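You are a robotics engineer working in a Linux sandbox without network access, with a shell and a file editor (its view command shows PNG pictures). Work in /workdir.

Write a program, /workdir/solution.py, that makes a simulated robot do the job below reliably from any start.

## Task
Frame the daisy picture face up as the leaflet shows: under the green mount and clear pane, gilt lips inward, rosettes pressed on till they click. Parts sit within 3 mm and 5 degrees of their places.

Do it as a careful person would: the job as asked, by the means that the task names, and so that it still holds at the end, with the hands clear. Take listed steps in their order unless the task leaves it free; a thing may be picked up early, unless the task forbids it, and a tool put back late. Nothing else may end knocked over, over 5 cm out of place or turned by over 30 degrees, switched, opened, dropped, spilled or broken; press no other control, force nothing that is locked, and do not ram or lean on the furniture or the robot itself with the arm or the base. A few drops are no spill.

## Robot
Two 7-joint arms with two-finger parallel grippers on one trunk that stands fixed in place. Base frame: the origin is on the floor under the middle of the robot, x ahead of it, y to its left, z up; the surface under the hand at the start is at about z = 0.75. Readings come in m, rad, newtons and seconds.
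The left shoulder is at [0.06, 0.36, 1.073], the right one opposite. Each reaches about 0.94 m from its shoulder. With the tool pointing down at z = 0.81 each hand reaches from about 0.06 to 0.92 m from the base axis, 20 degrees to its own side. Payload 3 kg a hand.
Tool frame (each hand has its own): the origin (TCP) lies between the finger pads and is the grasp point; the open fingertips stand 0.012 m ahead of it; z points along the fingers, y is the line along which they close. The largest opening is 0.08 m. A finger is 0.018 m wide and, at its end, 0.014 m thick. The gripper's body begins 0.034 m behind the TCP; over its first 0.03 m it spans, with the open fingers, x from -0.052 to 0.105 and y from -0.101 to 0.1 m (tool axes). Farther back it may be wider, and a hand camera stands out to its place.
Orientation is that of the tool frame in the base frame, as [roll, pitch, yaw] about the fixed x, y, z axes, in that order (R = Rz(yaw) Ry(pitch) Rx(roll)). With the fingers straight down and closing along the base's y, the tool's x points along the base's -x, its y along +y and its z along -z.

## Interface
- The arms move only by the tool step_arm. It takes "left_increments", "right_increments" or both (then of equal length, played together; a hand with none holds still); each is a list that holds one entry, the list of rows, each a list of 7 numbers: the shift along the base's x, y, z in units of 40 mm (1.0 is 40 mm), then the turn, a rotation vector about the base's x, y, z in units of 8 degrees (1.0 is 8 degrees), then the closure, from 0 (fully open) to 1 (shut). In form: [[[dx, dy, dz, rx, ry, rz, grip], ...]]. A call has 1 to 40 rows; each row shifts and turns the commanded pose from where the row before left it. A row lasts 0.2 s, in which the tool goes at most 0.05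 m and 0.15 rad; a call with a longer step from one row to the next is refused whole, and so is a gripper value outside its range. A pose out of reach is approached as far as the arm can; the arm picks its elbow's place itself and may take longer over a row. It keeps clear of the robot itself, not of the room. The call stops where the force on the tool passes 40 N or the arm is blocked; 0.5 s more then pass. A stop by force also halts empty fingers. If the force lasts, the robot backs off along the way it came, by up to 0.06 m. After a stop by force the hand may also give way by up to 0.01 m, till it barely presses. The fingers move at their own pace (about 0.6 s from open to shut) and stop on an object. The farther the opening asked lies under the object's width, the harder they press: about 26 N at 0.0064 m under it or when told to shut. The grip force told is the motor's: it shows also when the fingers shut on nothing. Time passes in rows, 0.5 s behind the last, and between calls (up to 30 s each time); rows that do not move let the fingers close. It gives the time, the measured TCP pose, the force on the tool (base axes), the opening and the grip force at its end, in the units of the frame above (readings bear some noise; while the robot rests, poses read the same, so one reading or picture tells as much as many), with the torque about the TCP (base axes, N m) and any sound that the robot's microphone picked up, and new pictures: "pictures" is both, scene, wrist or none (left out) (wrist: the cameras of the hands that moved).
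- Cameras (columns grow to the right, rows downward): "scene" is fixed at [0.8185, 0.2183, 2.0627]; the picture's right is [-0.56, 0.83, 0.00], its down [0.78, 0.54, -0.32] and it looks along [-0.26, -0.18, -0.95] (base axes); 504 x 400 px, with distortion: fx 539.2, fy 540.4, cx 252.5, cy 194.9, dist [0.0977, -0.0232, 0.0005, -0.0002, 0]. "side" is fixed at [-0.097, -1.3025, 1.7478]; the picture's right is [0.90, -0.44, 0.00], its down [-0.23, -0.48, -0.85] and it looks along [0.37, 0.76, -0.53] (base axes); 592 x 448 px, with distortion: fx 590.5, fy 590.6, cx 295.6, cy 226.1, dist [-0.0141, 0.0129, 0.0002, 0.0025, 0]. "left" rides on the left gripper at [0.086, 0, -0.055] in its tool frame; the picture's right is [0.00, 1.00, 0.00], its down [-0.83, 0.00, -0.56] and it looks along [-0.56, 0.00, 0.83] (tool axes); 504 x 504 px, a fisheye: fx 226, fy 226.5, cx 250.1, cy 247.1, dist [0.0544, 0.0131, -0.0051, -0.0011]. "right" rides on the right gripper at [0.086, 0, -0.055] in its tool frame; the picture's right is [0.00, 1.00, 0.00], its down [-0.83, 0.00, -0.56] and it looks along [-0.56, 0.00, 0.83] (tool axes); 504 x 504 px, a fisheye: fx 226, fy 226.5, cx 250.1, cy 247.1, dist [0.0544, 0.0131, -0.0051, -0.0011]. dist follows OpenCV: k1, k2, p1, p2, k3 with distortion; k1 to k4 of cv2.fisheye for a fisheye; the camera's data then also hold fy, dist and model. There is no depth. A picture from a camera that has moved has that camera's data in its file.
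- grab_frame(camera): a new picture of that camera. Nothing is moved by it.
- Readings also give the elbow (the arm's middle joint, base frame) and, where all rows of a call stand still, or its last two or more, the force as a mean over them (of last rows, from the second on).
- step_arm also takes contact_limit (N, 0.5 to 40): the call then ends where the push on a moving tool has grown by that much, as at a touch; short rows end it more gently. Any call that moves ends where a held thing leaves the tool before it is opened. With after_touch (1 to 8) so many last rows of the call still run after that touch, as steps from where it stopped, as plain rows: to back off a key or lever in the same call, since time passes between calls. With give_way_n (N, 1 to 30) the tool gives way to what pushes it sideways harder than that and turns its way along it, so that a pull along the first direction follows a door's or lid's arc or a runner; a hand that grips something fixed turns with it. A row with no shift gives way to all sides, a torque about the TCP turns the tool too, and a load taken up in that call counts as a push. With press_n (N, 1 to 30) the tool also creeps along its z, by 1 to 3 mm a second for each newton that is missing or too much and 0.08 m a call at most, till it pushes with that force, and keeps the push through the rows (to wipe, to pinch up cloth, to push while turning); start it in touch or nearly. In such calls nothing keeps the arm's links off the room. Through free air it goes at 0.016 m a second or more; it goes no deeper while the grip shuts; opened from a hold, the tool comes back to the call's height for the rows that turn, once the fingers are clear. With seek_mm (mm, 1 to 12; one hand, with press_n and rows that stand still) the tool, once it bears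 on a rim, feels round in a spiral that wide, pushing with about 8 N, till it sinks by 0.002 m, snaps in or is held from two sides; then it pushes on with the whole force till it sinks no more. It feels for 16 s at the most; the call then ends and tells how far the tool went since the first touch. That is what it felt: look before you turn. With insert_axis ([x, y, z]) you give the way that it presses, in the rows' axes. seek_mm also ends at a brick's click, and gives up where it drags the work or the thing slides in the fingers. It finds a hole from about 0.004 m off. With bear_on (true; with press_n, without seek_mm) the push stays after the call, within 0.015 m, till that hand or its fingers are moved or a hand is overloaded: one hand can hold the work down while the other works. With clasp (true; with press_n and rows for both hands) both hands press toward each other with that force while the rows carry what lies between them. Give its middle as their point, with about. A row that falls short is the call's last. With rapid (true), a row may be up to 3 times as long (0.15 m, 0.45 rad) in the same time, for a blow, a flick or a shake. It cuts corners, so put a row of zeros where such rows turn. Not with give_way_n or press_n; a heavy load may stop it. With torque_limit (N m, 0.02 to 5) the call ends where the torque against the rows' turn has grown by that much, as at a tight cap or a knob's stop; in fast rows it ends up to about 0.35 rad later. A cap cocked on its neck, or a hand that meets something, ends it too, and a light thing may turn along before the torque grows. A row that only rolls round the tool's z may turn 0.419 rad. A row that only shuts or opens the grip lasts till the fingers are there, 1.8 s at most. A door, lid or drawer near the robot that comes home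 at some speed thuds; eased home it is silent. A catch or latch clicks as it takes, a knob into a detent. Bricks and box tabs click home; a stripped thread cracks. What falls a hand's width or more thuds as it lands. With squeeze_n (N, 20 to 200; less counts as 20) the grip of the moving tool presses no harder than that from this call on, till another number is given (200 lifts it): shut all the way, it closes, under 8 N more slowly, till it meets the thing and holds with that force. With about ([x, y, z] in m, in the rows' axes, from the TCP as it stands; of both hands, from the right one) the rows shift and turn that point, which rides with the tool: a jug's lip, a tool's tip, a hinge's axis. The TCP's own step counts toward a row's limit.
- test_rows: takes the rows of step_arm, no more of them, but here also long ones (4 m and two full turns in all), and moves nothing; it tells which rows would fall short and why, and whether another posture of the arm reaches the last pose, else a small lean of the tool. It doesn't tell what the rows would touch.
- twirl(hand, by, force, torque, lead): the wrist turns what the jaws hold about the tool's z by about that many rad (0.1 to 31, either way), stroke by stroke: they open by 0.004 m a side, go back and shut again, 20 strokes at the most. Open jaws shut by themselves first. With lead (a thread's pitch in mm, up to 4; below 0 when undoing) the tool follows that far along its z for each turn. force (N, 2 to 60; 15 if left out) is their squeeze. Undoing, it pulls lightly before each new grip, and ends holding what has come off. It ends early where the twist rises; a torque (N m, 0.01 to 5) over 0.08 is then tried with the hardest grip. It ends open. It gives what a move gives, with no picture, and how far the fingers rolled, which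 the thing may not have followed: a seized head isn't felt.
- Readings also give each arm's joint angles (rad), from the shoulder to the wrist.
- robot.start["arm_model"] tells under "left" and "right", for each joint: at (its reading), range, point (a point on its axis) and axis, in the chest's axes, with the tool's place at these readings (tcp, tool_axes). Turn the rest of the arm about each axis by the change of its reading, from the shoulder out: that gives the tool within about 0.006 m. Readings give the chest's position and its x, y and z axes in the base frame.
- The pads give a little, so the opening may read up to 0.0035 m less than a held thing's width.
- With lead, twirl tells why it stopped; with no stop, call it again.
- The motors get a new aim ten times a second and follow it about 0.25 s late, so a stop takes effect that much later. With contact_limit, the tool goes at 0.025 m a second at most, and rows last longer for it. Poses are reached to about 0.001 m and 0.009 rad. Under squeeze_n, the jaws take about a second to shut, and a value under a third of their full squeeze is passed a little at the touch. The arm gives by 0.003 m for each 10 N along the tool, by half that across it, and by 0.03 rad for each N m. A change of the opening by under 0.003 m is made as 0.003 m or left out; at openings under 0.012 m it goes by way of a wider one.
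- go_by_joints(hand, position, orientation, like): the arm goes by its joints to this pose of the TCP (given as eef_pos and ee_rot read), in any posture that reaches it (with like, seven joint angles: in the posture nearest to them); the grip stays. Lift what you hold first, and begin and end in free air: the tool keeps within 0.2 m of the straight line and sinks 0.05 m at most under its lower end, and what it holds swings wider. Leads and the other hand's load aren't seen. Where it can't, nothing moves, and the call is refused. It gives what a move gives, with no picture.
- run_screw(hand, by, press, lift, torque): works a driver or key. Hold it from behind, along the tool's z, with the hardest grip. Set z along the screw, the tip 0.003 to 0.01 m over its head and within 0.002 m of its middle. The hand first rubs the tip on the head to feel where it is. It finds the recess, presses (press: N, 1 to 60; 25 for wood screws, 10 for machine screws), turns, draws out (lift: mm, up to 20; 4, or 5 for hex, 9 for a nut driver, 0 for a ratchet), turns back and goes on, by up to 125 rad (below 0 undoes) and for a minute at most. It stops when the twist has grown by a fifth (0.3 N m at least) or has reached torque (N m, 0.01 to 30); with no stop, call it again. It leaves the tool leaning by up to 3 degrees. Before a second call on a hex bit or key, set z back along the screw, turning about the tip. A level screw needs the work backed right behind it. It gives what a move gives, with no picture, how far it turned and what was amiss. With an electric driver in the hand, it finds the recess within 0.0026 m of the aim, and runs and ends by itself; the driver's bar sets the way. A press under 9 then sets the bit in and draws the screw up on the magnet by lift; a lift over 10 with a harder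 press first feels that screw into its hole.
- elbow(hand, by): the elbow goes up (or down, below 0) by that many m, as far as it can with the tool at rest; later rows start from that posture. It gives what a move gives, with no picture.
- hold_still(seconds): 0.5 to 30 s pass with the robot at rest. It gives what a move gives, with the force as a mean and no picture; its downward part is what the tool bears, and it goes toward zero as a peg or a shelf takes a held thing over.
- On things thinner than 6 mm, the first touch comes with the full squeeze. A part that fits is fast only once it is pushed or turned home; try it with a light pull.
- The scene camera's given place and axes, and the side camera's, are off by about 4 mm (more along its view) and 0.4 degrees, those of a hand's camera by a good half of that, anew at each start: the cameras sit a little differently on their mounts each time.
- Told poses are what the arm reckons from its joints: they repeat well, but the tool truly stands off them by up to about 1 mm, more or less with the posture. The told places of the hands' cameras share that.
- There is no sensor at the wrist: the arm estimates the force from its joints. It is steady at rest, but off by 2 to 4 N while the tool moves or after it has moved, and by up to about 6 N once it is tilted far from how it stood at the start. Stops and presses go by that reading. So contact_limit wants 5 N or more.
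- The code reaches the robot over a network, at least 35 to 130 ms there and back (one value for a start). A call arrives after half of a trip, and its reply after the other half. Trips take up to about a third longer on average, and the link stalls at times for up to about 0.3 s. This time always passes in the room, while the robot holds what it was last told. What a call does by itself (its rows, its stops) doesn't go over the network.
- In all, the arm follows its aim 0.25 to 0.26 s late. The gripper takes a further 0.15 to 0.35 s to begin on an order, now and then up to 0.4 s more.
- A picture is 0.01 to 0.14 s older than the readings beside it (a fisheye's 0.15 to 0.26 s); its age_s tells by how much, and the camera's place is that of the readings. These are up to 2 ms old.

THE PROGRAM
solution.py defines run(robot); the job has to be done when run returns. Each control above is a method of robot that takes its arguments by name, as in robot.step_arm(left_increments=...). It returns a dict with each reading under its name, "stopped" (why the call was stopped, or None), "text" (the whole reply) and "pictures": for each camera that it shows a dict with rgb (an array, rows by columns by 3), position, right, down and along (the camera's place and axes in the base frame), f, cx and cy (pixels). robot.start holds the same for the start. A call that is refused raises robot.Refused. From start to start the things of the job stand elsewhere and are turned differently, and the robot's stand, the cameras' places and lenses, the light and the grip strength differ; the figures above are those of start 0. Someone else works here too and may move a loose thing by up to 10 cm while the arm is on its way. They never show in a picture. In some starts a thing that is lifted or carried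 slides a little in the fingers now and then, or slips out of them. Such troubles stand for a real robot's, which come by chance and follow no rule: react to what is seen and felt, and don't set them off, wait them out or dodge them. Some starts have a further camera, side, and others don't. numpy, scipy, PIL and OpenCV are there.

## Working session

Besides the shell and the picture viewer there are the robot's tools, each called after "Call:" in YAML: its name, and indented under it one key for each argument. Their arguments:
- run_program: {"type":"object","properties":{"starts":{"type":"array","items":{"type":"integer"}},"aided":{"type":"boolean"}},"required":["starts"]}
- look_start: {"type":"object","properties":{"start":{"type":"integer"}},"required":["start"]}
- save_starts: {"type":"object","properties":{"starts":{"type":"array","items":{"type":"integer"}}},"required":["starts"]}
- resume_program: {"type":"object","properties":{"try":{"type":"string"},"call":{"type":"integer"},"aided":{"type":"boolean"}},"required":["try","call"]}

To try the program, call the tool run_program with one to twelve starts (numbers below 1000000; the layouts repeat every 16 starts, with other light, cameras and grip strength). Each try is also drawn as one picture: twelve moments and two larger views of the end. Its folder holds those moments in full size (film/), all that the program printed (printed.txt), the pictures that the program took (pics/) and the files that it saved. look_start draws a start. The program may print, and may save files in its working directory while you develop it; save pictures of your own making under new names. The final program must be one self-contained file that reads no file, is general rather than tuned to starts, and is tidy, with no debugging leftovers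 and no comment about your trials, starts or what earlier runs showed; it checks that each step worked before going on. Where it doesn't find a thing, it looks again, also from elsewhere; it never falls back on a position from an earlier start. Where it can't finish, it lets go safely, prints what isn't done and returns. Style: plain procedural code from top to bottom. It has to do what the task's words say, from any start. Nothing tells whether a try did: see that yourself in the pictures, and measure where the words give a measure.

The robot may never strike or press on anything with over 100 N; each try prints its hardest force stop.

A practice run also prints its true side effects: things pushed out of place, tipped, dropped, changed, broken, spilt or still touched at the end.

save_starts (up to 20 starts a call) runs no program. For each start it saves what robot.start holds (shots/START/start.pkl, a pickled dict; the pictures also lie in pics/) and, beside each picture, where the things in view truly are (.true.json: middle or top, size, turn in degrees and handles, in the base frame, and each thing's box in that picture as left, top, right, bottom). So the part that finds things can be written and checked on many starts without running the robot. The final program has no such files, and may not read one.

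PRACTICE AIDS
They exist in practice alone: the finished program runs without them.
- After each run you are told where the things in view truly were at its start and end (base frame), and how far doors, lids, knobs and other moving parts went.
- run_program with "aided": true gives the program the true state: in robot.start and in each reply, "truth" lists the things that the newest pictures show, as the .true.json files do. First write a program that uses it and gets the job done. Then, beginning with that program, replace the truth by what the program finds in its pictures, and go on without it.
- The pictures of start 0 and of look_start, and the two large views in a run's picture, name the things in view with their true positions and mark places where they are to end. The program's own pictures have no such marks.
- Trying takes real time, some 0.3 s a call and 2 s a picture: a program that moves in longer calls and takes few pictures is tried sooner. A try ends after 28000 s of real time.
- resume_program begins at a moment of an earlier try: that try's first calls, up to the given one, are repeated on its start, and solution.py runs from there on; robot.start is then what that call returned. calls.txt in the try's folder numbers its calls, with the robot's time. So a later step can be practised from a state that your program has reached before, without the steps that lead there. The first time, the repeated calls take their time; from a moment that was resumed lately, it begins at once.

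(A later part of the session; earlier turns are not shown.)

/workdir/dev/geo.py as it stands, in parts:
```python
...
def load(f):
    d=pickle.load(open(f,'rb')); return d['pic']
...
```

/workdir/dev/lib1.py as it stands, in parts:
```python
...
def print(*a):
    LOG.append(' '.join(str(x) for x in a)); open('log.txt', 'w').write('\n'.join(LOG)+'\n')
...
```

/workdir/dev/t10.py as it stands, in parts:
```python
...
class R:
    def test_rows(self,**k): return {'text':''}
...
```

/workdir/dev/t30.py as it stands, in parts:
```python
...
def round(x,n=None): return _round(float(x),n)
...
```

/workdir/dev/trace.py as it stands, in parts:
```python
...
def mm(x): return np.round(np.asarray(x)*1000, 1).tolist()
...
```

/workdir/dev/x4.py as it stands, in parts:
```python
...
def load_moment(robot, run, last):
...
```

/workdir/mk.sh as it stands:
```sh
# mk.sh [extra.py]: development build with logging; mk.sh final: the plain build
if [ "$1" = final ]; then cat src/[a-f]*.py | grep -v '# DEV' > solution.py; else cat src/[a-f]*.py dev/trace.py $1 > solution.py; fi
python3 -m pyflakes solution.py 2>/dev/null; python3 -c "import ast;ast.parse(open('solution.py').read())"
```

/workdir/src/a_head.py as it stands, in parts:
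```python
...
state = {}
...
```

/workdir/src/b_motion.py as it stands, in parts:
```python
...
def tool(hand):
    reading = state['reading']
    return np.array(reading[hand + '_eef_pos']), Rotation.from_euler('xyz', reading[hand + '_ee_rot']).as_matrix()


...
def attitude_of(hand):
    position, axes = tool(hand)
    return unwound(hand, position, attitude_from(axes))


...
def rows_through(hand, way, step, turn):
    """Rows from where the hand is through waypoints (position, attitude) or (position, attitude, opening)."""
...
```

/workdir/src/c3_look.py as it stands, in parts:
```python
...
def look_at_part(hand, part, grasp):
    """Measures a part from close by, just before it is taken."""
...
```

Call:
run_program:
  starts: [132,133,134,135,136,137,138,139,140,141,142,143]

```text
start 132: the program ran to its end; ended at 779 s after 435 calls; force stops 0; side effects: none; picture: runs/057_start132/film.png
truly, at the start (base frame, m): frame back middle [0.575, -0.08, 0.775], turned -90.0 degrees; finished daisy picture middle [0.565, 0.118, 0.851], turned 90.0 degrees; window mount middle [0.565, 0.174, 0.851], turned -90.0 degrees; acrylic pane middle [0.565, 0.218, 0.851], turned 90.0 degrees; long frame rail middle [0.645, -0.342, 0.769], turned 94.0 degrees; long frame rail middle [0.565, -0.342, 0.769], turned 88.0 degrees; short frame rail middle [0.514, -0.298, 0.769], turned -77.0 degrees; short frame rail middle [0.465, -0.315, 0.769], turned -90.0 degrees; corner rosette middle [0.461, 0.282, 0.756], turned -51.0 degrees; corner rosette middle [0.434, -0.06, 0.768], turned -176.0 degrees; corner rosette middle [0.417, -0.321, 0.768], turned 166.0 degrees; corner rosette middle [0.398, -0.123, 0.764], turned 105.0 degrees; leaflet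 middle [0.822, -0.08, 0.895], turned -90.0 degrees; framing drawing board middle [0.665, -0.08, 0.773], turned -90.0 degrees
truly, at the end (base frame, m): frame back middle [0.576, -0.08, 0.775], turned -90.0 degrees; finished daisy picture middle [0.575, -0.081, 0.769], turned -90.0 degrees; window mount middle [0.575, -0.081, 0.771], turned -90.0 degrees; acrylic pane middle [0.575, -0.081, 0.773], turned -90.0 degrees; long frame rail middle [0.507, -0.081, 0.775], turned 90.0 degrees; long frame rail middle [0.645, -0.08, 0.775], turned -90.0 degrees; short frame rail middle [0.576, -0.169, 0.775], turned -180.0 degrees; short frame rail middle [0.576, 0.009, 0.775], turned 0.0 degrees; corner rosette middle [0.645, 0.009, 0.789], turned -80.0 degrees; corner rosette middle [0.506, 0.009, 0.789], turned -175.0 degrees; corner rosette middle [0.506, -0.17, 0.789], turned -178.0 degrees; corner rosette middle [0.645, -0.17, 0.789], turned 98.0 degrees
The picture is framed.

start 133: the program ran to its end; ended at 815 s after 460 calls; force stops 0; side effects: none; picture: runs/057_start133/film.png
truly, at the start (base frame, m): frame back middle [0.625, -0.08, 0.775], turned -90.0 degrees; finished daisy picture middle [0.615, 0.119, 0.851], turned 90.0 degrees; window mount middle [0.615, 0.174, 0.851], turned -90.0 degrees; acrylic pane middle [0.615, 0.219, 0.851], turned 90.0 degrees; long frame rail middle [0.693, -0.289, 0.769], turned -104.0 degrees; long frame rail middle [0.628, -0.387, 0.769], turned -83.0 degrees; short frame rail middle [0.568, -0.394, 0.769], turned 100.0 degrees; short frame rail middle [0.496, -0.359, 0.769], turned -116.0 degrees; corner rosette middle [0.649, 0.28, 0.756], turned 25.0 degrees; corner rosette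 middle [0.449, -0.2, 0.765], turned -2.0 degrees; corner rosette middle [0.512, -0.192, 0.768], turned 90.0 degrees; corner rosette middle [0.557, -0.25, 0.768], turned 162.0 degrees
truly, at the end (base frame, m): frame back middle [0.624, -0.079, 0.775], turned -89.0 degrees; finished daisy picture middle [0.623, -0.08, 0.769], turned -89.0 degrees; window mount middle [0.624, -0.08, 0.771], turned -89.0 degrees; acrylic pane middle [0.624, -0.08, 0.773], turned -90.0 degrees; long frame rail middle [0.555, -0.08, 0.775], turned 91.0 degrees; long frame rail middle [0.693, -0.079, 0.775], turned -89.0 degrees; short frame rail middle [0.625, -0.168, 0.775], turned -179.0 degrees; short frame rail middle [0.623, 0.009, 0.775], turned 1.0 degrees; corner rosette middle [0.693, 0.011, 0.789], turned -7.0 degrees; corner rosette middle [0.554, 0.009, 0.789], turned 15.0 degrees; corner rosette middle [0.555, -0.17, 0.789], turned 90.0 degrees; corner rosette middle [0.694, -0.168, 0.789], turned 163.0 degrees
The picture is framed.

start 134: the program ran to its end; ended at 767 s after 443 calls; force stops 0; side effects: none; picture: runs/057_start134/film.png
truly, at the start (base frame, m): frame back middle [0.525, 0.07, 0.775], turned -90.0 degrees; finished daisy picture middle [0.515, 0.268, 0.851], turned 90.0 degrees; window mount middle [0.515, 0.324, 0.851], turned -90.0 degrees; acrylic pane middle [0.515, 0.368, 0.851], turned 90.0 degrees; long frame rail middle [0.638, -0.241, 0.769], turned 76.0 degrees; long frame rail middle [0.525, -0.165, 0.769], turned -90.0 degrees; short frame rail middle [0.47, -0.165, 0.769], turned -90.0 degrees; short frame rail middle [0.415, -0.165, 0.769], turned -90.0 degrees; corner rosette middle [0.654,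 0.416, 0.756], turned -41.0 degrees; corner rosette middle [0.391, 0.102, 0.768], turned -90.0 degrees; corner rosette middle [0.356, 0.029, 0.768], turned 116.0 degrees; corner rosette middle [0.382, -0.064, 0.768], turned -60.0 degrees; leaflet middle [0.772, 0.07, 0.895], turned -90.0 degrees; framing drawing board middle [0.615, 0.07, 0.773], turned -90.0 degrees
truly, at the end (base frame, m): frame back middle [0.525, 0.07, 0.775], turned -89.0 degrees; finished daisy picture middle [0.525, 0.07, 0.769], turned -89.0 degrees; window mount middle [0.525, 0.07, 0.771], turned -89.0 degrees; acrylic pane middle [0.525, 0.07, 0.773], turned -89.0 degrees; long frame rail middle [0.456, 0.069, 0.775], turned 91.0 degrees; long frame rail middle [0.594, 0.071, 0.775], turned -89.0 degrees; short frame rail middle [0.527, -0.019, 0.775], turned -179.0 degrees; short frame rail middle [0.524, 0.159, 0.775], turned 1.0 degrees; corner rosette middle [0.593, 0.161, 0.789], turned -83.0 degrees; corner rosette middle [0.454, 0.158, 0.789], turned -89.0 degrees; corner rosette middle [0.457, -0.021, 0.789], turned 108.0 degrees; corner rosette middle [0.596, -0.018, 0.789], turned -53.0 degrees; daisy card set middle [0.64, -0.607, 0.759], turned -93.0 degrees; teal gift box left front ear middle [0.659, -0.71, 0.751], turned to 0.0 degrees (shut 90.0, open 0.0); red paint tin middle [0.74, -0.607, 0.76], turned -87.0 degrees
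truly, parts that move: teal gift box left front ear turns from 90 (shut) to 0 (open) degrees: 0 at the start, 0 to 0 on the way, 0 at the end
Setback: the rosette is not where it was seen
The picture is framed.

start 135: the program ran to its end; ended at 979 s after 492 calls; force stops 0; side effects: none; picture: runs/057_start135/film.png
truly, at the start (base frame, m): frame back middle [0.475, -0.03, 0.775], turned -90.0 degrees; finished daisy picture middle [0.465, 0.169, 0.851], turned 90.0 degrees; window mount middle [0.465, 0.224, 0.851], turned -90.0 degrees; acrylic pane middle [0.465, 0.269, 0.851], turned 90.0 degrees; long frame rail middle [0.585, -0.311, 0.769], turned 95.0 degrees; long frame rail middle [0.475, -0.265, 0.769], turned -90.0 degrees; short frame rail middle [0.42, -0.265, 0.769], turned -90.0 degrees; short frame rail middle [0.326, -0.27, 0.769], turned 123.0 degrees; corner rosette middle [0.508, 0.116, 0.768], turned 94.0 degrees; corner rosette middle [0.298, 0.03, 0.764], turned -90.0 degrees; corner rosette middle [0.341, -0.061, 0.768], turned -90.0 degrees; corner rosette middle [0.368, -0.358, 0.768], turned -138.0 degrees; leaflet middle [0.722, -0.03, 0.895], turned -90.0 degrees; framing drawing board middle [0.565, -0.03, 0.773], turned -90.0 degrees
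truly, at the end (base frame, m): frame back middle [0.475, -0.03, 0.775], turned -90.0 degrees; finished daisy picture middle [0.474, -0.03, 0.769], turned -91.0 degrees; window mount middle [0.474, -0.03, 0.771], turned -91.0 degrees; acrylic pane middle [0.475, -0.03, 0.773], turned -91.0 degrees; long frame rail middle [0.406, -0.029, 0.775], turned 90.0 degrees; long frame rail middle [0.544, -0.03, 0.775], turned -91.0 degrees; short frame rail middle [0.474, -0.119, 0.775], turned 180.0 degrees; short frame rail middle [0.475, 0.059, 0.775], turned 0.0 degrees; corner rosette middle [0.545, 0.059, 0.789], turned 95.0 degrees; corner rosette middle [0.406, 0.06, 0.789], turned -90.0 degrees; corner rosette middle [0.404, -0.119, 0.789], turned -90.0 degrees; corner rosette middle [0.543, -0.12, 0.789], turned -109.0 degrees; daisy card set middle [0.59, -0.707, 0.759], turned -93.0 degrees; red paint tin middle [0.69, -0.707, 0.76], turned -87.0 degrees; teal gift box left front ear middle [0.609, -0.809, 0.751], turned to 0.0 degrees (shut 90.0, open 0.0)
truly, parts that move: teal gift box left front ear turns from 90 (shut) to 0 (open) degrees: 0 at the start, 0 to 0 on the way, 0 at the end
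Setback: the long rail is not where it was seen
The picture is framed.

start 136: the program ran to its end; ended at 908 s after 481 calls; force stops 0; side effects: none; picture: runs/057_start136/film.png
truly, at the start (base frame, m): frame back middle [0.625, 0.02, 0.775], turned -90.0 degrees; finished daisy picture middle [0.615, 0.218, 0.851], turned 90.0 degrees; window mount middle [0.615, 0.274, 0.851], turned -90.0 degrees; acrylic pane middle [0.615, 0.318, 0.851], turned 90.0 degrees; long frame rail middle [0.703, -0.31, 0.769], turned 69.0 degrees; long frame rail middle [0.578, -0.116, 0.769], turned 171.0 degrees; short frame rail middle [0.57, -0.215, 0.769], turned -90.0 degrees; short frame rail middle [0.471, -0.284, 0.769], turned 106.0 degrees; corner rosette middle [0.517, 0.288, 0.768], turned -179.0 degrees; corner rosette middle [0.477, 0.078, 0.768], turned -147.0 degrees; corner rosette middle [0.459, -0.011, 0.768], turned -113.0 degrees; corner rosette middle [0.448, -0.075, 0.764], turned 2.0 degrees; framing drawing board middle [0.715, 0.02, 0.773], turned -90.0 degrees
truly, at the end (base frame, m): frame back middle [0.625, 0.021, 0.775], turned -90.0 degrees; finished daisy picture middle [0.625, 0.02, 0.769], turned -90.0 degrees; window mount middle [0.624, 0.02, 0.771], turned -90.0 degrees; acrylic pane middle [0.625, 0.02, 0.773], turned -90.0 degrees; long frame rail middle [0.556, 0.02, 0.775], turned 90.0 degrees; long frame rail middle [0.694, 0.021, 0.775], turned -90.0 degrees; short frame rail middle [0.625, -0.068, 0.775], turned -180.0 degrees; short frame rail middle [0.625, 0.109, 0.775], turned 1.0 degrees; corner rosette middle [0.694, 0.11, 0.789], turned 165.0 degrees; corner rosette middle [0.555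, 0.11, 0.789], turned -147.0 degrees; corner rosette middle [0.556, -0.069, 0.789], turned -113.0 degrees; corner rosette middle [0.695, -0.069, 0.789], turned 16.0 degrees
Setback: the part slipped out of the fingers
The picture is framed.

start 137: the program ran to its end; ended at 789 s after 449 calls; force stops 0; side effects: none; picture: runs/057_start137/film.png
truly, at the start (base frame, m): frame back middle [0.475, -0.08, 0.775], turned -90.0 degrees; finished daisy picture middle [0.465, 0.119, 0.851], turned 90.0 degrees; window mount middle [0.465, 0.174, 0.851], turned -90.0 degrees; acrylic pane middle [0.465, 0.219, 0.851], turned 90.0 degrees; long frame rail middle [0.6, -0.362, 0.769], turned 174.0 degrees; long frame rail middle [0.475, -0.315, 0.769], turned -90.0 degrees; short frame rail middle [0.338, -0.4, 0.769], turned -96.0 degrees; short frame rail middle [0.34, -0.261, 0.769], turned -84.0 degrees; corner rosette middle [0.307, 0.105, 0.768], turned -38.0 degrees; corner rosette middle [0.311, -0.059, 0.768], turned -117.0 degrees; corner rosette middle [0.365, -0.159, 0.768], turned 78.0 degrees; corner rosette middle [0.415, -0.29, 0.768], turned 116.0 degrees; leaflet middle [0.722, -0.08, 0.895], turned -90.0 degrees; framing drawing board middle [0.565, -0.08, 0.773], turned -90.0 degrees
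truly, at the end (base frame, m): frame back middle [0.473, -0.081, 0.775], turned -90.0 degrees; finished daisy picture middle [0.473, -0.082, 0.769], turned -90.0 degrees; window mount middle [0.473, -0.082, 0.771], turned -90.0 degrees; acrylic pane middle [0.473, -0.081, 0.773], turned -90.0 degrees; long frame rail middle [0.404, -0.081, 0.775], turned 90.0 degrees; long frame rail middle [0.542, -0.081, 0.775], turned -90.0 degrees; short frame rail middle [0.473, 0.008, 0.775], turned 0.0 degrees; short frame rail middle [0.474, -0.17, 0.775], turned -180.0 degrees; corner rosette middle [0.543, 0.008, 0.789], turned -23.0 degrees; corner rosette middle [0.404, 0.008, 0.789], turned -117.0 degrees; corner rosette middle [0.404, -0.171, 0.789], turned 108.0 degrees; corner rosette middle [0.543, -0.171, 0.789], turned 131.0 degrees; daisy card set middle [0.59, -0.757, 0.759], turned -93.0 degrees
Setback: the rosette is not where it was seen
The picture is framed.

start 138: the program ran to its end; ended at 737 s after 418 calls; force stops 0; side effects: none; picture: runs/057_start138/film.png
truly, at the start (base frame, m): frame back middle [0.625, 0.02, 0.775], turned -90.0 degrees; finished daisy picture middle [0.615, 0.219, 0.851], turned 90.0 degrees; window mount middle [0.615, 0.274, 0.851], turned -90.0 degrees; acrylic pane middle [0.615, 0.319, 0.851], turned 90.0 degrees; long frame rail middle [0.727, -0.206, 0.769], turned 89.0 degrees; long frame rail middle [0.625, -0.215, 0.769], turned -90.0 degrees; short frame rail middle [0.459, -0.215, 0.769], turned 76.0 degrees; short frame rail middle [0.554, -0.224, 0.769], turned 47.0 degrees; corner rosette middle [0.625, 0.389, 0.756], turned -14.0 degrees; corner rosette middle [0.491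, 0.052, 0.768], turned -90.0 degrees; corner rosette middle [0.491, -0.011, 0.768], turned -90.0 degrees; corner rosette middle [0.487, -0.125, 0.768], turned -111.0 degrees; framing drawing board middle [0.715, 0.02, 0.773], turned -90.0 degrees; leaflet middle [0.872, 0.02, 0.895], turned -90.0 degrees
truly, at the end (base frame, m): frame back middle [0.626, 0.019, 0.775], turned -90.0 degrees; finished daisy picture middle [0.626, 0.018, 0.769], turned -90.0 degrees; window mount middle [0.625, 0.018, 0.771], turned -90.0 degrees; acrylic pane middle [0.625, 0.018, 0.773], turned -90.0 degrees; long frame rail middle [0.557, 0.019, 0.775], turned 90.0 degrees; long frame rail middle [0.695, 0.018, 0.775], turned -90.0 degrees; short frame rail middle [0.626, 0.108, 0.775], turned 0.0 degrees; short frame rail middle [0.625, -0.07, 0.775], turned 180.0 degrees; corner rosette middle [0.696, 0.108, 0.789], turned -45.0 degrees; corner rosette middle [0.557, 0.109, 0.789], turned -91.0 degrees; corner rosette middle [0.556, -0.07, 0.789], turned -90.0 degrees; corner rosette middle [0.695, -0.071, 0.789], turned -97.0 degrees
The picture is framed.

start 139: the program ran to its end; ended at 854 s after 471 calls; force stops 0; side effects: none; picture: runs/057_start139/film.png
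truly, at the start (base frame, m): frame back middle [0.475, -0.08, 0.775], turned -90.0 degrees; finished daisy picture middle [0.465, 0.119, 0.851], turned 90.0 degrees; window mount middle [0.465, 0.174, 0.851], turned -90.0 degrees; acrylic pane middle [0.465, 0.219, 0.851], turned 90.0 degrees; long frame rail middle [0.589, -0.243, 0.769], turned 89.0 degrees; long frame rail middle [0.475, -0.315, 0.769], turned -90.0 degrees; short frame rail middle [0.42, -0.315, 0.769], turned -90.0 degrees; short frame rail middle [0.348, -0.328, 0.769], turned -123.0 degrees; corner rosette middle [0.528, 0.085, 0.768], turned 44.0 degrees; corner rosette middle [0.326, -0.224, 0.768], turned 112.0 degrees; corner rosette middle [0.306, -0.082, 0.768], turned 173.0 degrees; corner rosette middle [0.347, -0.011, 0.768], turned -162.0 degrees; framing drawing board middle [0.565, -0.08, 0.773], turned -90.0 degrees; leaflet middle [0.722, -0.08, 0.895], turned -90.0 degrees
truly, at the end (base frame, m): frame back middle [0.475, -0.081, 0.775], turned -89.0 degrees; finished daisy picture middle [0.474, -0.082, 0.769], turned -89.0 degrees; window mount middle [0.474, -0.082, 0.771], turned -89.0 degrees; acrylic pane middle [0.476, -0.081, 0.773], turned -89.0 degrees; long frame rail middle [0.406, -0.083, 0.775], turned 91.0 degrees; long frame rail middle [0.544, -0.081, 0.775], turned -89.0 degrees; short frame rail middle [0.477, -0.17, 0.775], turned -179.0 degrees; short frame rail middle [0.474, 0.008, 0.775], turned 1.0 degrees; corner rosette middle [0.543, 0.009, 0.789], turned 44.0 degrees; corner rosette middle [0.407, -0.172, 0.789], turned 113.0 degrees; corner rosette middle [0.546, -0.17, 0.789], turned -171.0 degrees; corner rosette middle [0.404, 0.007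, 0.789], turned -163.0 degrees; daisy card set middle [0.59, -0.757, 0.759], turned -93.0 degrees
The picture is framed.

start 140: the program ran to its end; ended at 542 s after 321 calls; force stops 1, the hardest at 40 N; side effects: none; picture: runs/057_start140/film.png
truly, at the start (base frame, m): frame back middle [0.525, -0.08, 0.775], turned -90.0 degrees; finished daisy picture middle [0.515, 0.119, 0.851], turned 90.0 degrees; window mount middle [0.515, 0.174, 0.851], turned -90.0 degrees; acrylic pane middle [0.515, 0.219, 0.851], turned 90.0 degrees; long frame rail middle [0.645, -0.37, 0.769], turned 41.0 degrees; long frame rail middle [0.525, -0.315, 0.769], turned -90.0 degrees; short frame rail middle [0.456, -0.354, 0.769], turned 78.0 degrees; short frame rail middle [0.344, -0.314, 0.757], turned -90.0 degrees; corner rosette middle [0.391, 0.104, 0.768], turned -76.0 degrees; corner rosette middle [0.349, -0.037, 0.765], turned 59.0 degrees; corner rosette middle [0.359, -0.121, 0.768], turned -110.0 degrees; corner rosette middle [0.479, -0.22, 0.768], turned 52.0 degrees; leaflet middle [0.772, -0.08, 0.895], turned -90.0 degrees; framing drawing board middle [0.615, -0.08, 0.773], turned -90.0 degrees
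truly, at the end (base frame, m): frame back middle [0.526, -0.081, 0.775], turned -90.0 degrees; finished daisy picture middle [0.525, -0.081, 0.769], turned -90.0 degrees; window mount middle [0.525, -0.081, 0.771], turned -90.0 degrees; acrylic pane middle [0.525, -0.081, 0.773], turned -90.0 degrees; long frame rail middle [0.456, -0.081, 0.775], turned 90.0 degrees; long frame rail middle [0.594, -0.08, 0.775], turned -90.0 degrees; short frame rail middle [0.526, -0.169, 0.775], turned -180.0 degrees; short frame rail middle [0.344, -0.35, 0.757], turned -90.0 degrees; corner rosette middle [0.391, 0.104, 0.768], turned -76.0 degrees; corner rosette middle [0.349, -0.037, 0.765], turned 58.0 degrees; corner rosette middle [0.359, -0.121, 0.768], turned -110.0 degrees; corner rosette middle [0.479, -0.22, 0.768], turned 52.0 degrees; framing drawing board middle [0.615, -0.08, 0.773], turned -90.0 degrees
Setback: the right hand did not reach its place
While withdrawing: it found no way there; nothing moved
Setback: it found no way there; nothing moved
While withdrawing: it found no way there; nothing moved
Setback: it found no way there; nothing moved
While withdrawing: it found no way there; nothing moved
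Setback: it found no way there; nothing moved
While withdrawing: it found no way there; nothing moved
Setback: it found no way there; nothing moved
While withdrawing: it found no way there; nothing moved
Setback: it found no way there; nothing moved
While withdrawing: it found no way there; nothing moved
Setback: it found no way there; nothing moved
While withdrawing: it found no way there; nothing moved
Setback: it found no way there; nothing moved
While withdrawing: it found no way there; nothing moved
Setback: it found no way there; nothing moved
While withdrawing: it found no way there; nothing moved
Setback: it found no way there; nothing moved
While withdrawing: it found no way there; nothing moved
Setback: it found no way there; nothing moved
While withdrawing: it found no way there; nothing moved
Setback: it found no way there; nothing moved
While withdrawing: it found no way there; nothing moved
Setback: it found no way there; nothing moved
While withdrawing: it found no way there; nothing moved
While withdrawing: it found no way there; nothing moved
Not put in place: short rail, rosette, rosette, rosette, rosette

start 141: the program ran to its end; ended at 881 s after 468 calls; force stops 0; side effects: none; picture: runs/057_start141/film.png
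truly, at the start (base frame, m): frame back middle [0.575, 0.07, 0.775], turned -90.0 degrees; finished daisy picture middle [0.565, 0.269, 0.851], turned 90.0 degrees; window mount middle [0.565, 0.324, 0.851], turned -90.0 degrees; acrylic pane middle [0.565, 0.369, 0.851], turned 90.0 degrees; long frame rail middle [0.724, -0.193, 0.769], turned -11.0 degrees; long frame rail middle [0.575, -0.165, 0.769], turned -90.0 degrees; short frame rail middle [0.463, -0.067, 0.769], turned 10.0 degrees; short frame rail middle [0.465, -0.165, 0.769], turned -90.0 degrees; corner rosette middle [0.424, 0.338, 0.768], turned 156.0 degrees; corner rosette middle [0.398, -0.221, 0.764], turned 67.0 degrees; corner rosette middle [0.619, -0.126, 0.768], turned -85.0 degrees; corner rosette middle [0.409, -0.17, 0.768], turned -22.0 degrees; framing drawing board middle [0.665, 0.07, 0.773], turned -90.0 degrees; leaflet middle [0.822, 0.07, 0.895], turned -90.0 degrees
truly, at the end (base frame, m): frame back middle [0.576, 0.071, 0.775], turned -90.0 degrees; finished daisy picture middle [0.576, 0.07, 0.769], turned -90.0 degrees; window mount middle [0.575, 0.07, 0.771], turned -90.0 degrees; acrylic pane middle [0.575, 0.07, 0.773], turned -90.0 degrees; long frame rail middle [0.507, 0.072, 0.775], turned 90.0 degrees; long frame rail middle [0.645, 0.07, 0.775], turned -90.0 degrees; short frame rail middle [0.575, -0.018, 0.775], turned 180.0 degrees; short frame rail middle [0.576, 0.16, 0.775], turned 0.0 degrees; corner rosette middle [0.507, 0.161, 0.789], turned 141.0 degrees; corner rosette middle [0.646, 0.16, 0.789], turned 79.0 degrees; corner rosette middle [0.644, -0.019, 0.789], turned -71.0 degrees; corner rosette middle [0.505, -0.018, 0.789], turned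 -8.0 degrees; daisy card set middle [0.69, -0.607, 0.759], turned -93.0 degrees
Setback: the long rail is not where it was seen
The picture is framed.

start 142: the program ran to its end; ended at 953 s after 494 calls; force stops 0; side effects: none; picture: runs/057_start142/film.png
truly, at the start (base frame, m): frame back middle [0.475, -0.03, 0.775], turned -90.0 degrees; finished daisy picture middle [0.465, 0.169, 0.851], turned 90.0 degrees; window mount middle [0.465, 0.224, 0.851], turned -90.0 degrees; acrylic pane middle [0.465, 0.269, 0.851], turned 90.0 degrees; long frame rail middle [0.573, -0.34, 0.769], turned 77.0 degrees; long frame rail middle [0.467, -0.22, 0.769], turned 84.0 degrees; short frame rail middle [0.42, -0.265, 0.769], turned -90.0 degrees; short frame rail middle [0.348, -0.279, 0.769], turned -123.0 degrees; corner rosette middle [0.32, 0.176, 0.768], turned 114.0 degrees; corner rosette middle [0.341, 0.002, 0.768], turned -90.0 degrees; corner rosette middle [0.296, -0.038, 0.763], turned 109.0 degrees; corner rosette middle [0.334, -0.1, 0.768], turned 6.0 degrees; leaflet middle [0.722, -0.03, 0.895], turned -90.0 degrees; framing drawing board middle [0.565, -0.03, 0.773], turned -90.0 degrees
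truly, at the end (base frame, m): frame back middle [0.476, -0.031, 0.775], turned -90.0 degrees; finished daisy picture middle [0.475, -0.032, 0.769], turned -90.0 degrees; window mount middle [0.475, -0.032, 0.771], turned -90.0 degrees; acrylic pane middle [0.475, -0.031, 0.773], turned -90.0 degrees; long frame rail middle [0.407, -0.032, 0.775], turned 90.0 degrees; long frame rail middle [0.544, -0.031, 0.775], turned -90.0 degrees; short frame rail middle [0.475, 0.058, 0.775], turned 0.0 degrees; short frame rail middle [0.476, -0.12, 0.775], turned -180.0 degrees; corner rosette middle [0.544, 0.059, 0.789], turned 114.0 degrees; corner rosette middle [0.405, 0.058, 0.789], turned -90.0 degrees; corner rosette middle [0.546, -0.12, 0.789], turned 126.0 degrees; corner rosette middle [0.407, -0.121, 0.789], turned 6.0 degrees; daisy card set middle [0.59, -0.707, 0.759], turned -93.0 degrees; red paint tin middle [0.69, -0.707, 0.76], turned -87.0 degrees; teal gift box left front ear middle [0.609, -0.809, 0.751], turned to 0.0 degrees (shut 90.0, open 0.0)
truly, parts that move: teal gift box left front ear turns from 90 (shut) to 0 (open) degrees: 0 at the start, 0 to 0 on the way, 0 at the end
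Setback: the short rail is not where it was seen
The picture is framed.

start 143: the program ran to its end; ended at 736 s after 431 calls; force stops 0; side effects: none; picture: runs/057_start143/film.png
truly, at the start (base frame, m): frame back middle [0.675, -0.03, 0.775], turned -90.0 degrees; finished daisy picture middle [0.665, 0.169, 0.851], turned 90.0 degrees; window mount middle [0.665, 0.224, 0.851], turned -90.0 degrees; acrylic pane middle [0.665, 0.269, 0.851], turned 90.0 degrees; long frame rail middle [0.73, -0.265, 0.769], turned -90.0 degrees; long frame rail middle [0.675, -0.265, 0.769], turned -90.0 degrees; short frame rail middle [0.571, -0.207, 0.769], turned -19.0 degrees; short frame rail middle [0.559, -0.327, 0.769], turned 91.0 degrees; corner rosette middle [0.518, 0.056, 0.768], turned 85.0 degrees; corner rosette middle [0.498, 0.008, 0.764], turned -157.0 degrees; corner rosette middle [0.51, -0.087, 0.768], turned 148.0 degrees; corner rosette middle [0.626, -0.276, 0.768], turned 12.0 degrees; framing drawing board middle [0.765, -0.03, 0.773], turned -90.0 degrees
truly, at the end (base frame, m): frame back middle [0.675, -0.029, 0.775], turned -89.0 degrees; finished daisy picture middle [0.675, -0.029, 0.769], turned -89.0 degrees; window mount middle [0.675, -0.029, 0.771], turned -89.0 degrees; acrylic pane middle [0.675, -0.029, 0.773], turned -89.0 degrees; long frame rail middle [0.744, -0.028, 0.775], turned -89.0 degrees; long frame rail middle [0.606, -0.029, 0.775], turned 91.0 degrees; short frame rail middle [0.677, -0.118, 0.775], turned -179.0 degrees; short frame rail middle [0.674, 0.06, 0.775], turned 1.0 degrees; corner rosette middle [0.605, 0.06, 0.789], turned 83.0 degrees; corner rosette middle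 [0.744, 0.062, 0.789], turned -150.0 degrees; corner rosette middle [0.746, -0.117, 0.789], turned 134.0 degrees; corner rosette middle [0.607, -0.119, 0.789], turned 27.0 degrees
The picture is framed.
```

```bash
cd /workdir && awk '$1>430' runs/057_start140/log.txt | grep -v "rosette \[" | cut -c1-260 | head -30; tail -62 runs/057_start140/calls.txt | head -26 | cut -c1-200; cat > dev/t39.py <<'E'
# t39.py RUN...: for each failed close look, belief against truth
import glob,pickle,sys,numpy as np
for run in sys.argv[1:]:
    for l in open('runs/%s/log.txt'%run):
        if 'not where' not in l: continue
        t0=float(l.split()[0]); kind=l.split("'the ")[1].split(' is')[0]
        for f in sorted(glob.glob('runs/%s/*look_at_part.pkl'%run)):
            d=pickle.load(open(f,'rb')); 
            if not t0-1.5<d['reading']['clock']<t0+0.5: continue
            o,R=d['state']['frame']; p=np.array(d['reading'][d['hand']+'_eef_pos'])
            b=min((q for q in d['state']['loose'] if q['kind']==kind),key=lambda q:np.linalg.norm(q['p']-p))
            print(run,f[-20:-17],kind,'believed',np.round(b['p']*1e3))
E
python3 dev/t39.py 057_start134 057_start135 057_start137 057_start141 057_start142; for s in 134 135 137 141 142; do echo $s; grep -A12 "not where" runs/057_start$s/log.txt | grep -v follow | cut -c1-90 | head -7 > /tmp/o1; k=$(head -1 /tmp/o1 | sed "s/.*'the \(.*\) is.*/\1/"); grep "^ *$k\|survey" runs/057_start$s/log.txt | cut -c1-80 | sed 's/  */ /g' | tr '\n' ';'; echo; done
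```

```text
         long rail [119.8, -290.0, 1.0] yaw -140 lean 0 sh 1.00 
         long rail [-1.2, -235.0, 1.0] yaw 90 lean 0 sh 0.81 
         short rail [-69.9, -273.9, 1.0] yaw -102 lean 0 sh 0.98 
         short rail [-182.5, -233.5, -11.0] yaw 90 lean 0 sh 0.86 
 441.6   felt -0.2
 454.0 close right short rail [-69.0, -273.6, 1.0] yaw -102 lean 0 sh 0.98
 454.0 PLAN put_on right short rail (0, -0.089, 0.007, 0) [0.0, 0.0, 7.5] -102 102
 458.5    free pick_up [-0.3, 0.4, 0.4] [-0.3, 0.6, 1.6]
 462.2    free pick_up [0.1, -0.0, -0.5] [-1.7, -0.9, 3.0]
 470.8   follow [-0.7, 0.2, 0.2] -0.05 176
 470.8   held [-0.4, -0.2, 6.1] vs plan [-0.4, -0.2, -0.9] [0.1 0.3 0. ]
 476.1    free lower_rail [-0.2, 0.4, 0.1] [-1.3, -0.7, 1.8]
 481.0    free lower_rail [0.0, -0.1, 0.4] [-1.3, 0.8, 1.6]
 492.2   felt -0.6
 492.2    refused right [345.3, -404.0, 777.5] [180.   0.   0.] 9 (row 8: joint 4 at its end (1 is at the shoulder); short by 0.03 m and 0.0 rad; another po
 504.2 close right short rail [-180.7, -232.8, -11.0] yaw 90 lean 0 sh 0.97
 504.2    refused right [345.9, -403.1, 777.8] [180.   0.   0.] 9 (row 5: joint 4 at its end (1 is at the shoulder); short by 0.03 m and 0.0 rad; another po
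 504.2 PLAN drag right short rail None [-0.1, 30.0, 19.0] 180 0
 512.8    touch slide [-0.1, 0.5, 8.7] [0.2, -0.1, 2.2]
 515.8    TEXT slide ['stopped in row 12 (right hand): the force on the tool passed its limit at 40 N (the readings are from after th']
 517.1    TEXT slide ['right hand out of reach, approached as far as the arm can: row 3 (row 3: joint 4 at its end (1 is at the shoul']
 517.1 RAISE move Setback('the right hand did not reach its place')
 517.9    TEXT park ['right hand out of reach, approached as far as the arm can: row 1 (row 1: joint 4 at its end (1 is at the shoul']
 519.4    TEXT park ['right hand out of reach, approached as far as the arm can: row 1 (row 1: joint 4 at its end (1 is at the shoul']
 519.4 RAISE next_step Refused('it found no way there; nothing moved')
 520.3    TEXT park ['right hand out of reach, approached as far as the arm can: row 1 (row 1: joint 4 at its end (1 is at the shoul']
 521.2    TEXT park ['right hand out of reach, approached as far as the arm can: row 1 (row 1: joint 4 at its end (1 is at the shoul']
 521.2 RAISE next_step Refused('it found no way there; nothing moved')
 522.2    TEXT park ['right hand out of reach, approached as far as the arm can: row 1 (row 1: joint 4 at its end (1 is at the shoul']
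 523.1    TEXT park ['right hand out of reach, approached as far as the arm can: row 1 (row 1: joint 4 at its end (1 is at the shoul']
234 459.4 s step_arm
235 460.4 s step_arm
236 462.2 s step_arm
237 463.4 s step_arm
238 464.9 s step_arm
239 469.7 s step_arm
240 470.8 s hold_still
241 470.9 s grab_frame
242 472.5 s step_arm
243 473.3 s step_arm
244 474.1 s step_arm
245 476.1 s step_arm
246 479.4 s step_arm
247 481.0 s step_arm
248 482.4 s step_arm
249 483.6 s step_arm
250 484.9 s step_arm
251 486.5 s step_arm
252 491.0 s step_arm
253 492.2 s step_arm
254 492.5 s test_rows
255 492.6 s test_rows
256 494.0 s step_arm
257 500.4 s step_arm
258 501.5 s hold_still
259 501.6 s grab_frame
057_start134 035 rosette believed [383. -63. 769.]
057_start135 023 long rail believed [ 475. -266.  770.]
057_start137 038 rosette believed [311. -58. 769.]
057_start141 023 long rail believed [ 575. -165.  769.]
057_start142 031 short rail believed [ 419. -265.  770.]
134
 309.3 survey ; rosette [-143.3, -132.9, -0.0] yaw 0 lean 0 sh 1.00 ; rosette [-134.3, 33.0, -0.0] yaw 0 lean 0 sh 1.00 ; rosette [-169.0, -39.6, -0.0] yaw -0 lean 0 sh 1.00 ; rosette [129.1, 346.0, -12.0] yaw -0 lean 0 sh 0.98; 581.7 survey ; rosette [-134.1, 31.2, -0.0] yaw -0 lean 0 sh 1.00 ; rosette [-168.4, -41.6, -0.0] yaw 0 lean 0 sh 1.00 ; rosette [126.7, 345.5, -12.0] yaw -0 lean 0 sh 0.97 ; rosette [-113.0, -208.5, -0.0] yaw 0 lean 0 sh 0.95;
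135
 321.6 survey ; long rail [110.9, -280.4, 1.0] yaw -85 lean 0 sh 0.93 ; long rail [0.8, -234.3, 1.0] yaw 90 lean 0 sh 0.87 ; 421.0 survey ; long rail [111.0, -280.7, 1.0] yaw -85 lean 0 sh 0.95 ; long rail [63.8, -258.0, 1.0] yaw 95 lean 0 sh 0.92 ;
137
 309.9 survey ; rosette [-110.3, -78.6, -0.0] yaw -0 lean 0 sh 1.00 ; rosette [-164.6, 21.2, 0.0] yaw -0 lean 0 sh 1.00 ; rosette [-169.0, 184.6, 0.0] yaw 0 lean 0 sh 1.00 ; rosette [-59.9, -209.6, -0.0] yaw -0 lean 0 sh 0.91; 635.1 survey ; rosette [-167.8, 183.0, 0.0] yaw 0 lean 0 sh 1.00 ; rosette [-122.2, 94.1, 0.0] yaw -0 lean 0 sh 1.00 ; rosette [-58.3, -211.3, -0.0] yaw 0 lean 0 sh 0.94;
141
 313.6 survey ; long rail [150.8, -261.7, 1.0] yaw 169 lean 0 sh 0.99 ; long rail [1.2, -234.2, 1.0] yaw 90 lean 0 sh 0.91 ; 402.1 survey ; long rail [151.0, -261.3, 1.0] yaw 168 lean 0 sh 0.99 ; long rail [-56.7, -225.0, 1.0] yaw 90 lean 0 sh 0.92 ;
142
 323.2 survey ; short rail [-127.9, -247.7, 1.0] yaw 57 lean 0 sh 0.99 ; short rail [-56.2, -234.3, 1.0] yaw 90 lean 0 sh 0.95 ; 563.3 survey ; short rail [-127.5, -247.9, 1.0] yaw 57 lean 0 sh 0.99 ; short rail [33.1, -274.5, 1.0] yaw 90 lean 0 sh 0.99 ;
```

```bash
cd /workdir && ls runs/057_start140/*.pkl | tail -3; grep -n "drag\|refused" runs/043_start124/log.txt runs/021_start108/log.txt | cut -c1-220; python3 - <<'E'
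import pickle
d=pickle.load(open('shots/0/start.pkl','rb'))
for j in d['arm_model']['right']['joints'] if isinstance(d['arm_model']['right'],dict) and 'joints' in d['arm_model']['right'] else [d['arm_model']['right']]: print(j)
E
cat > dev/x12.py <<'E'
def run(robot):
    last = int(sorted(glob.glob('/workdir/runs/057_start140/*.pkl'))[-1].split('/')[-1][:3])
    load_moment(robot, '057_start140', last); h = 'right'
    print(mm(tool(h)[0]), attitude_of(h), state['reading']['right_joint angles'], state['reading']['right_elbow'])
    for yaw in (180, 90, 0, -90):
        for z in (0.775, 0.81, 0.85, 0.92):
            out = []
            for r in (0.31, 0.30, 0.29, 0.28, 0.27, 0.26, 0.25):
                way = [(np.array([0.42, -0.36, 0.85]), (yaw, 0, 0)), (np.array([0.42, -0.36, z]), (yaw, 0, 0)), (np.array([0.06 + r, -0.36, z]), (yaw, 0, 0))]
                t = robot.test_rows(right_increments=[rows_through(h, way, 1.0, 60)])['text']
                if 'fall short' in t: out = [r, t[t.find('('):][:110]]; break
            print(yaw, z, out)
E
sh mk.sh "dev/x4.py dev/x12.py"; grep -n "grab_frame" runs/057_start140/calls.txt | tail -2
```

```text
runs/057_start140/030_look_at_held.pkl
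runs/057_start140/031_look_at_part.pkl
runs/057_start140/032_look_at_part.pkl
runs/043_start124/log.txt:74: 489.8    refused right [342.2, -387.5, 777.0] [180.   0.   0.] 9 (row 5: joint 4 at its end (1 is at the shoulder); short by 0.029 m and 0.0 rad; another p
runs/043_start124/log.txt:76: 519.7    refused right [343.0, -387.9, 777.1] [180.   0.   0.] 8 (row 7: the arm would meet the robot's body; short by 0.035 m and 0.0 rad; another posture
runs/043_start124/log.txt:77: 521.0 PLAN drag left short rail None [-0.0, 30.0, 19.0] 180 0
{'at': [0.16877, -0.22777, 0.12322, 2.41239, 0.03456, 0.95696, 0.2693], 'range': [[-2.86234, 2.86234], [-1.72788, 1.72788], [-2.86234, 2.86234], [0.10472, 3.03687], [-2.86234, 2.86234], [-0.57596, 3.12414], [-3.64774, 2.07694]], 'point': [[0.06, -0.36, 0.0], [0.06, -0.36, 0.0], [-0.0103, -0.372, 0.3078], [0.0666, -0.3486, 0.3263], [0.414, -0.2498, 0.172], [0.414, -0.2498, 0.172], [0.4987, -0.2264, 0.0649]], 'axis': [[0.0, 0.0, 1.0], [-0.168, 0.9858, 0.0], [-0.2225, -0.0379, 0.9742], [-0.2848, 0.9582, -0.0277], [0.7872, 0.2172, -0.5771], [-0.2657, 0.9641, 0.0004], [-0.0015, 0.0001, -1.0]], 'slides': [False, False, False, False, False, False, False], 'tcp': [0.4985, -0.2264, -0.0351], 'tool_axes': [[-1.0, 0.0004, 0.0015], [0.0004, 1.0, 0.0001], [-0.0015, 0.0001, -1.0]]}
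259:259 501.6 s grab_frame
262:262 504.3 s grab_frame
```

Call:
resume_program:
  try: "057_start140"
  call: 262

```text
start 140: the program ran to its end; ended at 518 s after 108 calls; force stops 0; side effects: none; picture: runs/058_start140/film.png
truly, at the start (base frame, m): frame back middle [0.525, -0.08, 0.775], turned -90.0 degrees; finished daisy picture middle [0.515, 0.119, 0.851], turned 90.0 degrees; window mount middle [0.515, 0.174, 0.851], turned -90.0 degrees; acrylic pane middle [0.515, 0.219, 0.851], turned 90.0 degrees; long frame rail middle [0.645, -0.37, 0.769], turned 41.0 degrees; long frame rail middle [0.525, -0.315, 0.769], turned -90.0 degrees; short frame rail middle [0.456, -0.354, 0.769], turned 78.0 degrees; short frame rail middle [0.344, -0.314, 0.757], turned -90.0 degrees; corner rosette middle [0.391, 0.104, 0.768], turned -76.0 degrees; corner rosette middle [0.349, -0.037, 0.765], turned 59.0 degrees; corner rosette middle [0.359, -0.121, 0.768], turned -110.0 degrees; corner rosette middle [0.479, -0.22, 0.768], turned 52.0 degrees; leaflet middle [0.772, -0.08, 0.895], turned -90.0 degrees; framing drawing board middle [0.615, -0.08, 0.773], turned -90.0 degrees
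truly, at the end (base frame, m): frame back middle [0.526, -0.08, 0.775], turned -90.0 degrees; finished daisy picture middle [0.525, -0.081, 0.769], turned -90.0 degrees; window mount middle [0.525, -0.081, 0.771], turned -90.0 degrees; acrylic pane middle [0.525, -0.081, 0.773], turned -90.0 degrees; long frame rail middle [0.456, -0.081, 0.775], turned 90.0 degrees; long frame rail middle [0.594, -0.08, 0.775], turned -90.0 degrees; short frame rail middle [0.526, -0.169, 0.775], turned -180.0 degrees; short frame rail middle [0.344, -0.314, 0.757], turned -90.0 degrees; corner rosette middle [0.391, 0.104, 0.768], turned -76.0 degrees; corner rosette middle [0.349, -0.037, 0.765], turned 58.0 degrees; corner rosette middle [0.359, -0.121, 0.768], turned -110.0 degrees; corner rosette middle [0.479, -0.22, 0.768], turned 52.0 degrees; framing drawing board middle [0.615, -0.08, 0.773], turned -90.0 degrees; leaflet middle [0.772, -0.08, 0.895], turned -90.0 degrees
[407.7, -267.4, 827.5] [ 1.80000000e+02  0.00000000e+00 -9.12523289e-02] [-0.326, 0.049, 0.56, 2.845, -0.094, 0.257, -2.815] [0.155, -0.3462, 1.3851]
180 0.775 []
180 0.81 [0.27, '(row 3: joint 4 at its end (1 is at the shoulder); short by 0.024 m and 0.0 rad; another posture of the arm re']
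180 0.85 [0.27, '(row 3: joint 4, 7 at its end (1 is at the shoulder); short by 0.016 m and 0.0 rad; another posture of the arm']
180 0.92 [0.26, '(row 3: joint 4, 7 at its end (1 is at the shoulder); short by 0.019 m and 0.0 rad; no clear posture reaches t']
90 0.775 []
90 0.81 []
90 0.85 [0.25, '(row 4: joint 4 at its end (1 is at the shoulder); short by 0.009 m and 0.0 rad; another posture of the arm re']
90 0.92 []
0 0.775 []
0 0.81 []
0 0.85 [0.25, '(row 6: joint 4 at its end (1 is at the shoulder); short by 0.009 m and 0.0 rad; another posture of the arm re']
0 0.92 []
-90 0.775 []
-90 0.81 []
-90 0.85 [0.25, '(row 7: joint 4 at its end (1 is at the shoulder); short by 0.009 m and 0.0 rad; another posture of the arm re']
-90 0.92 []
```

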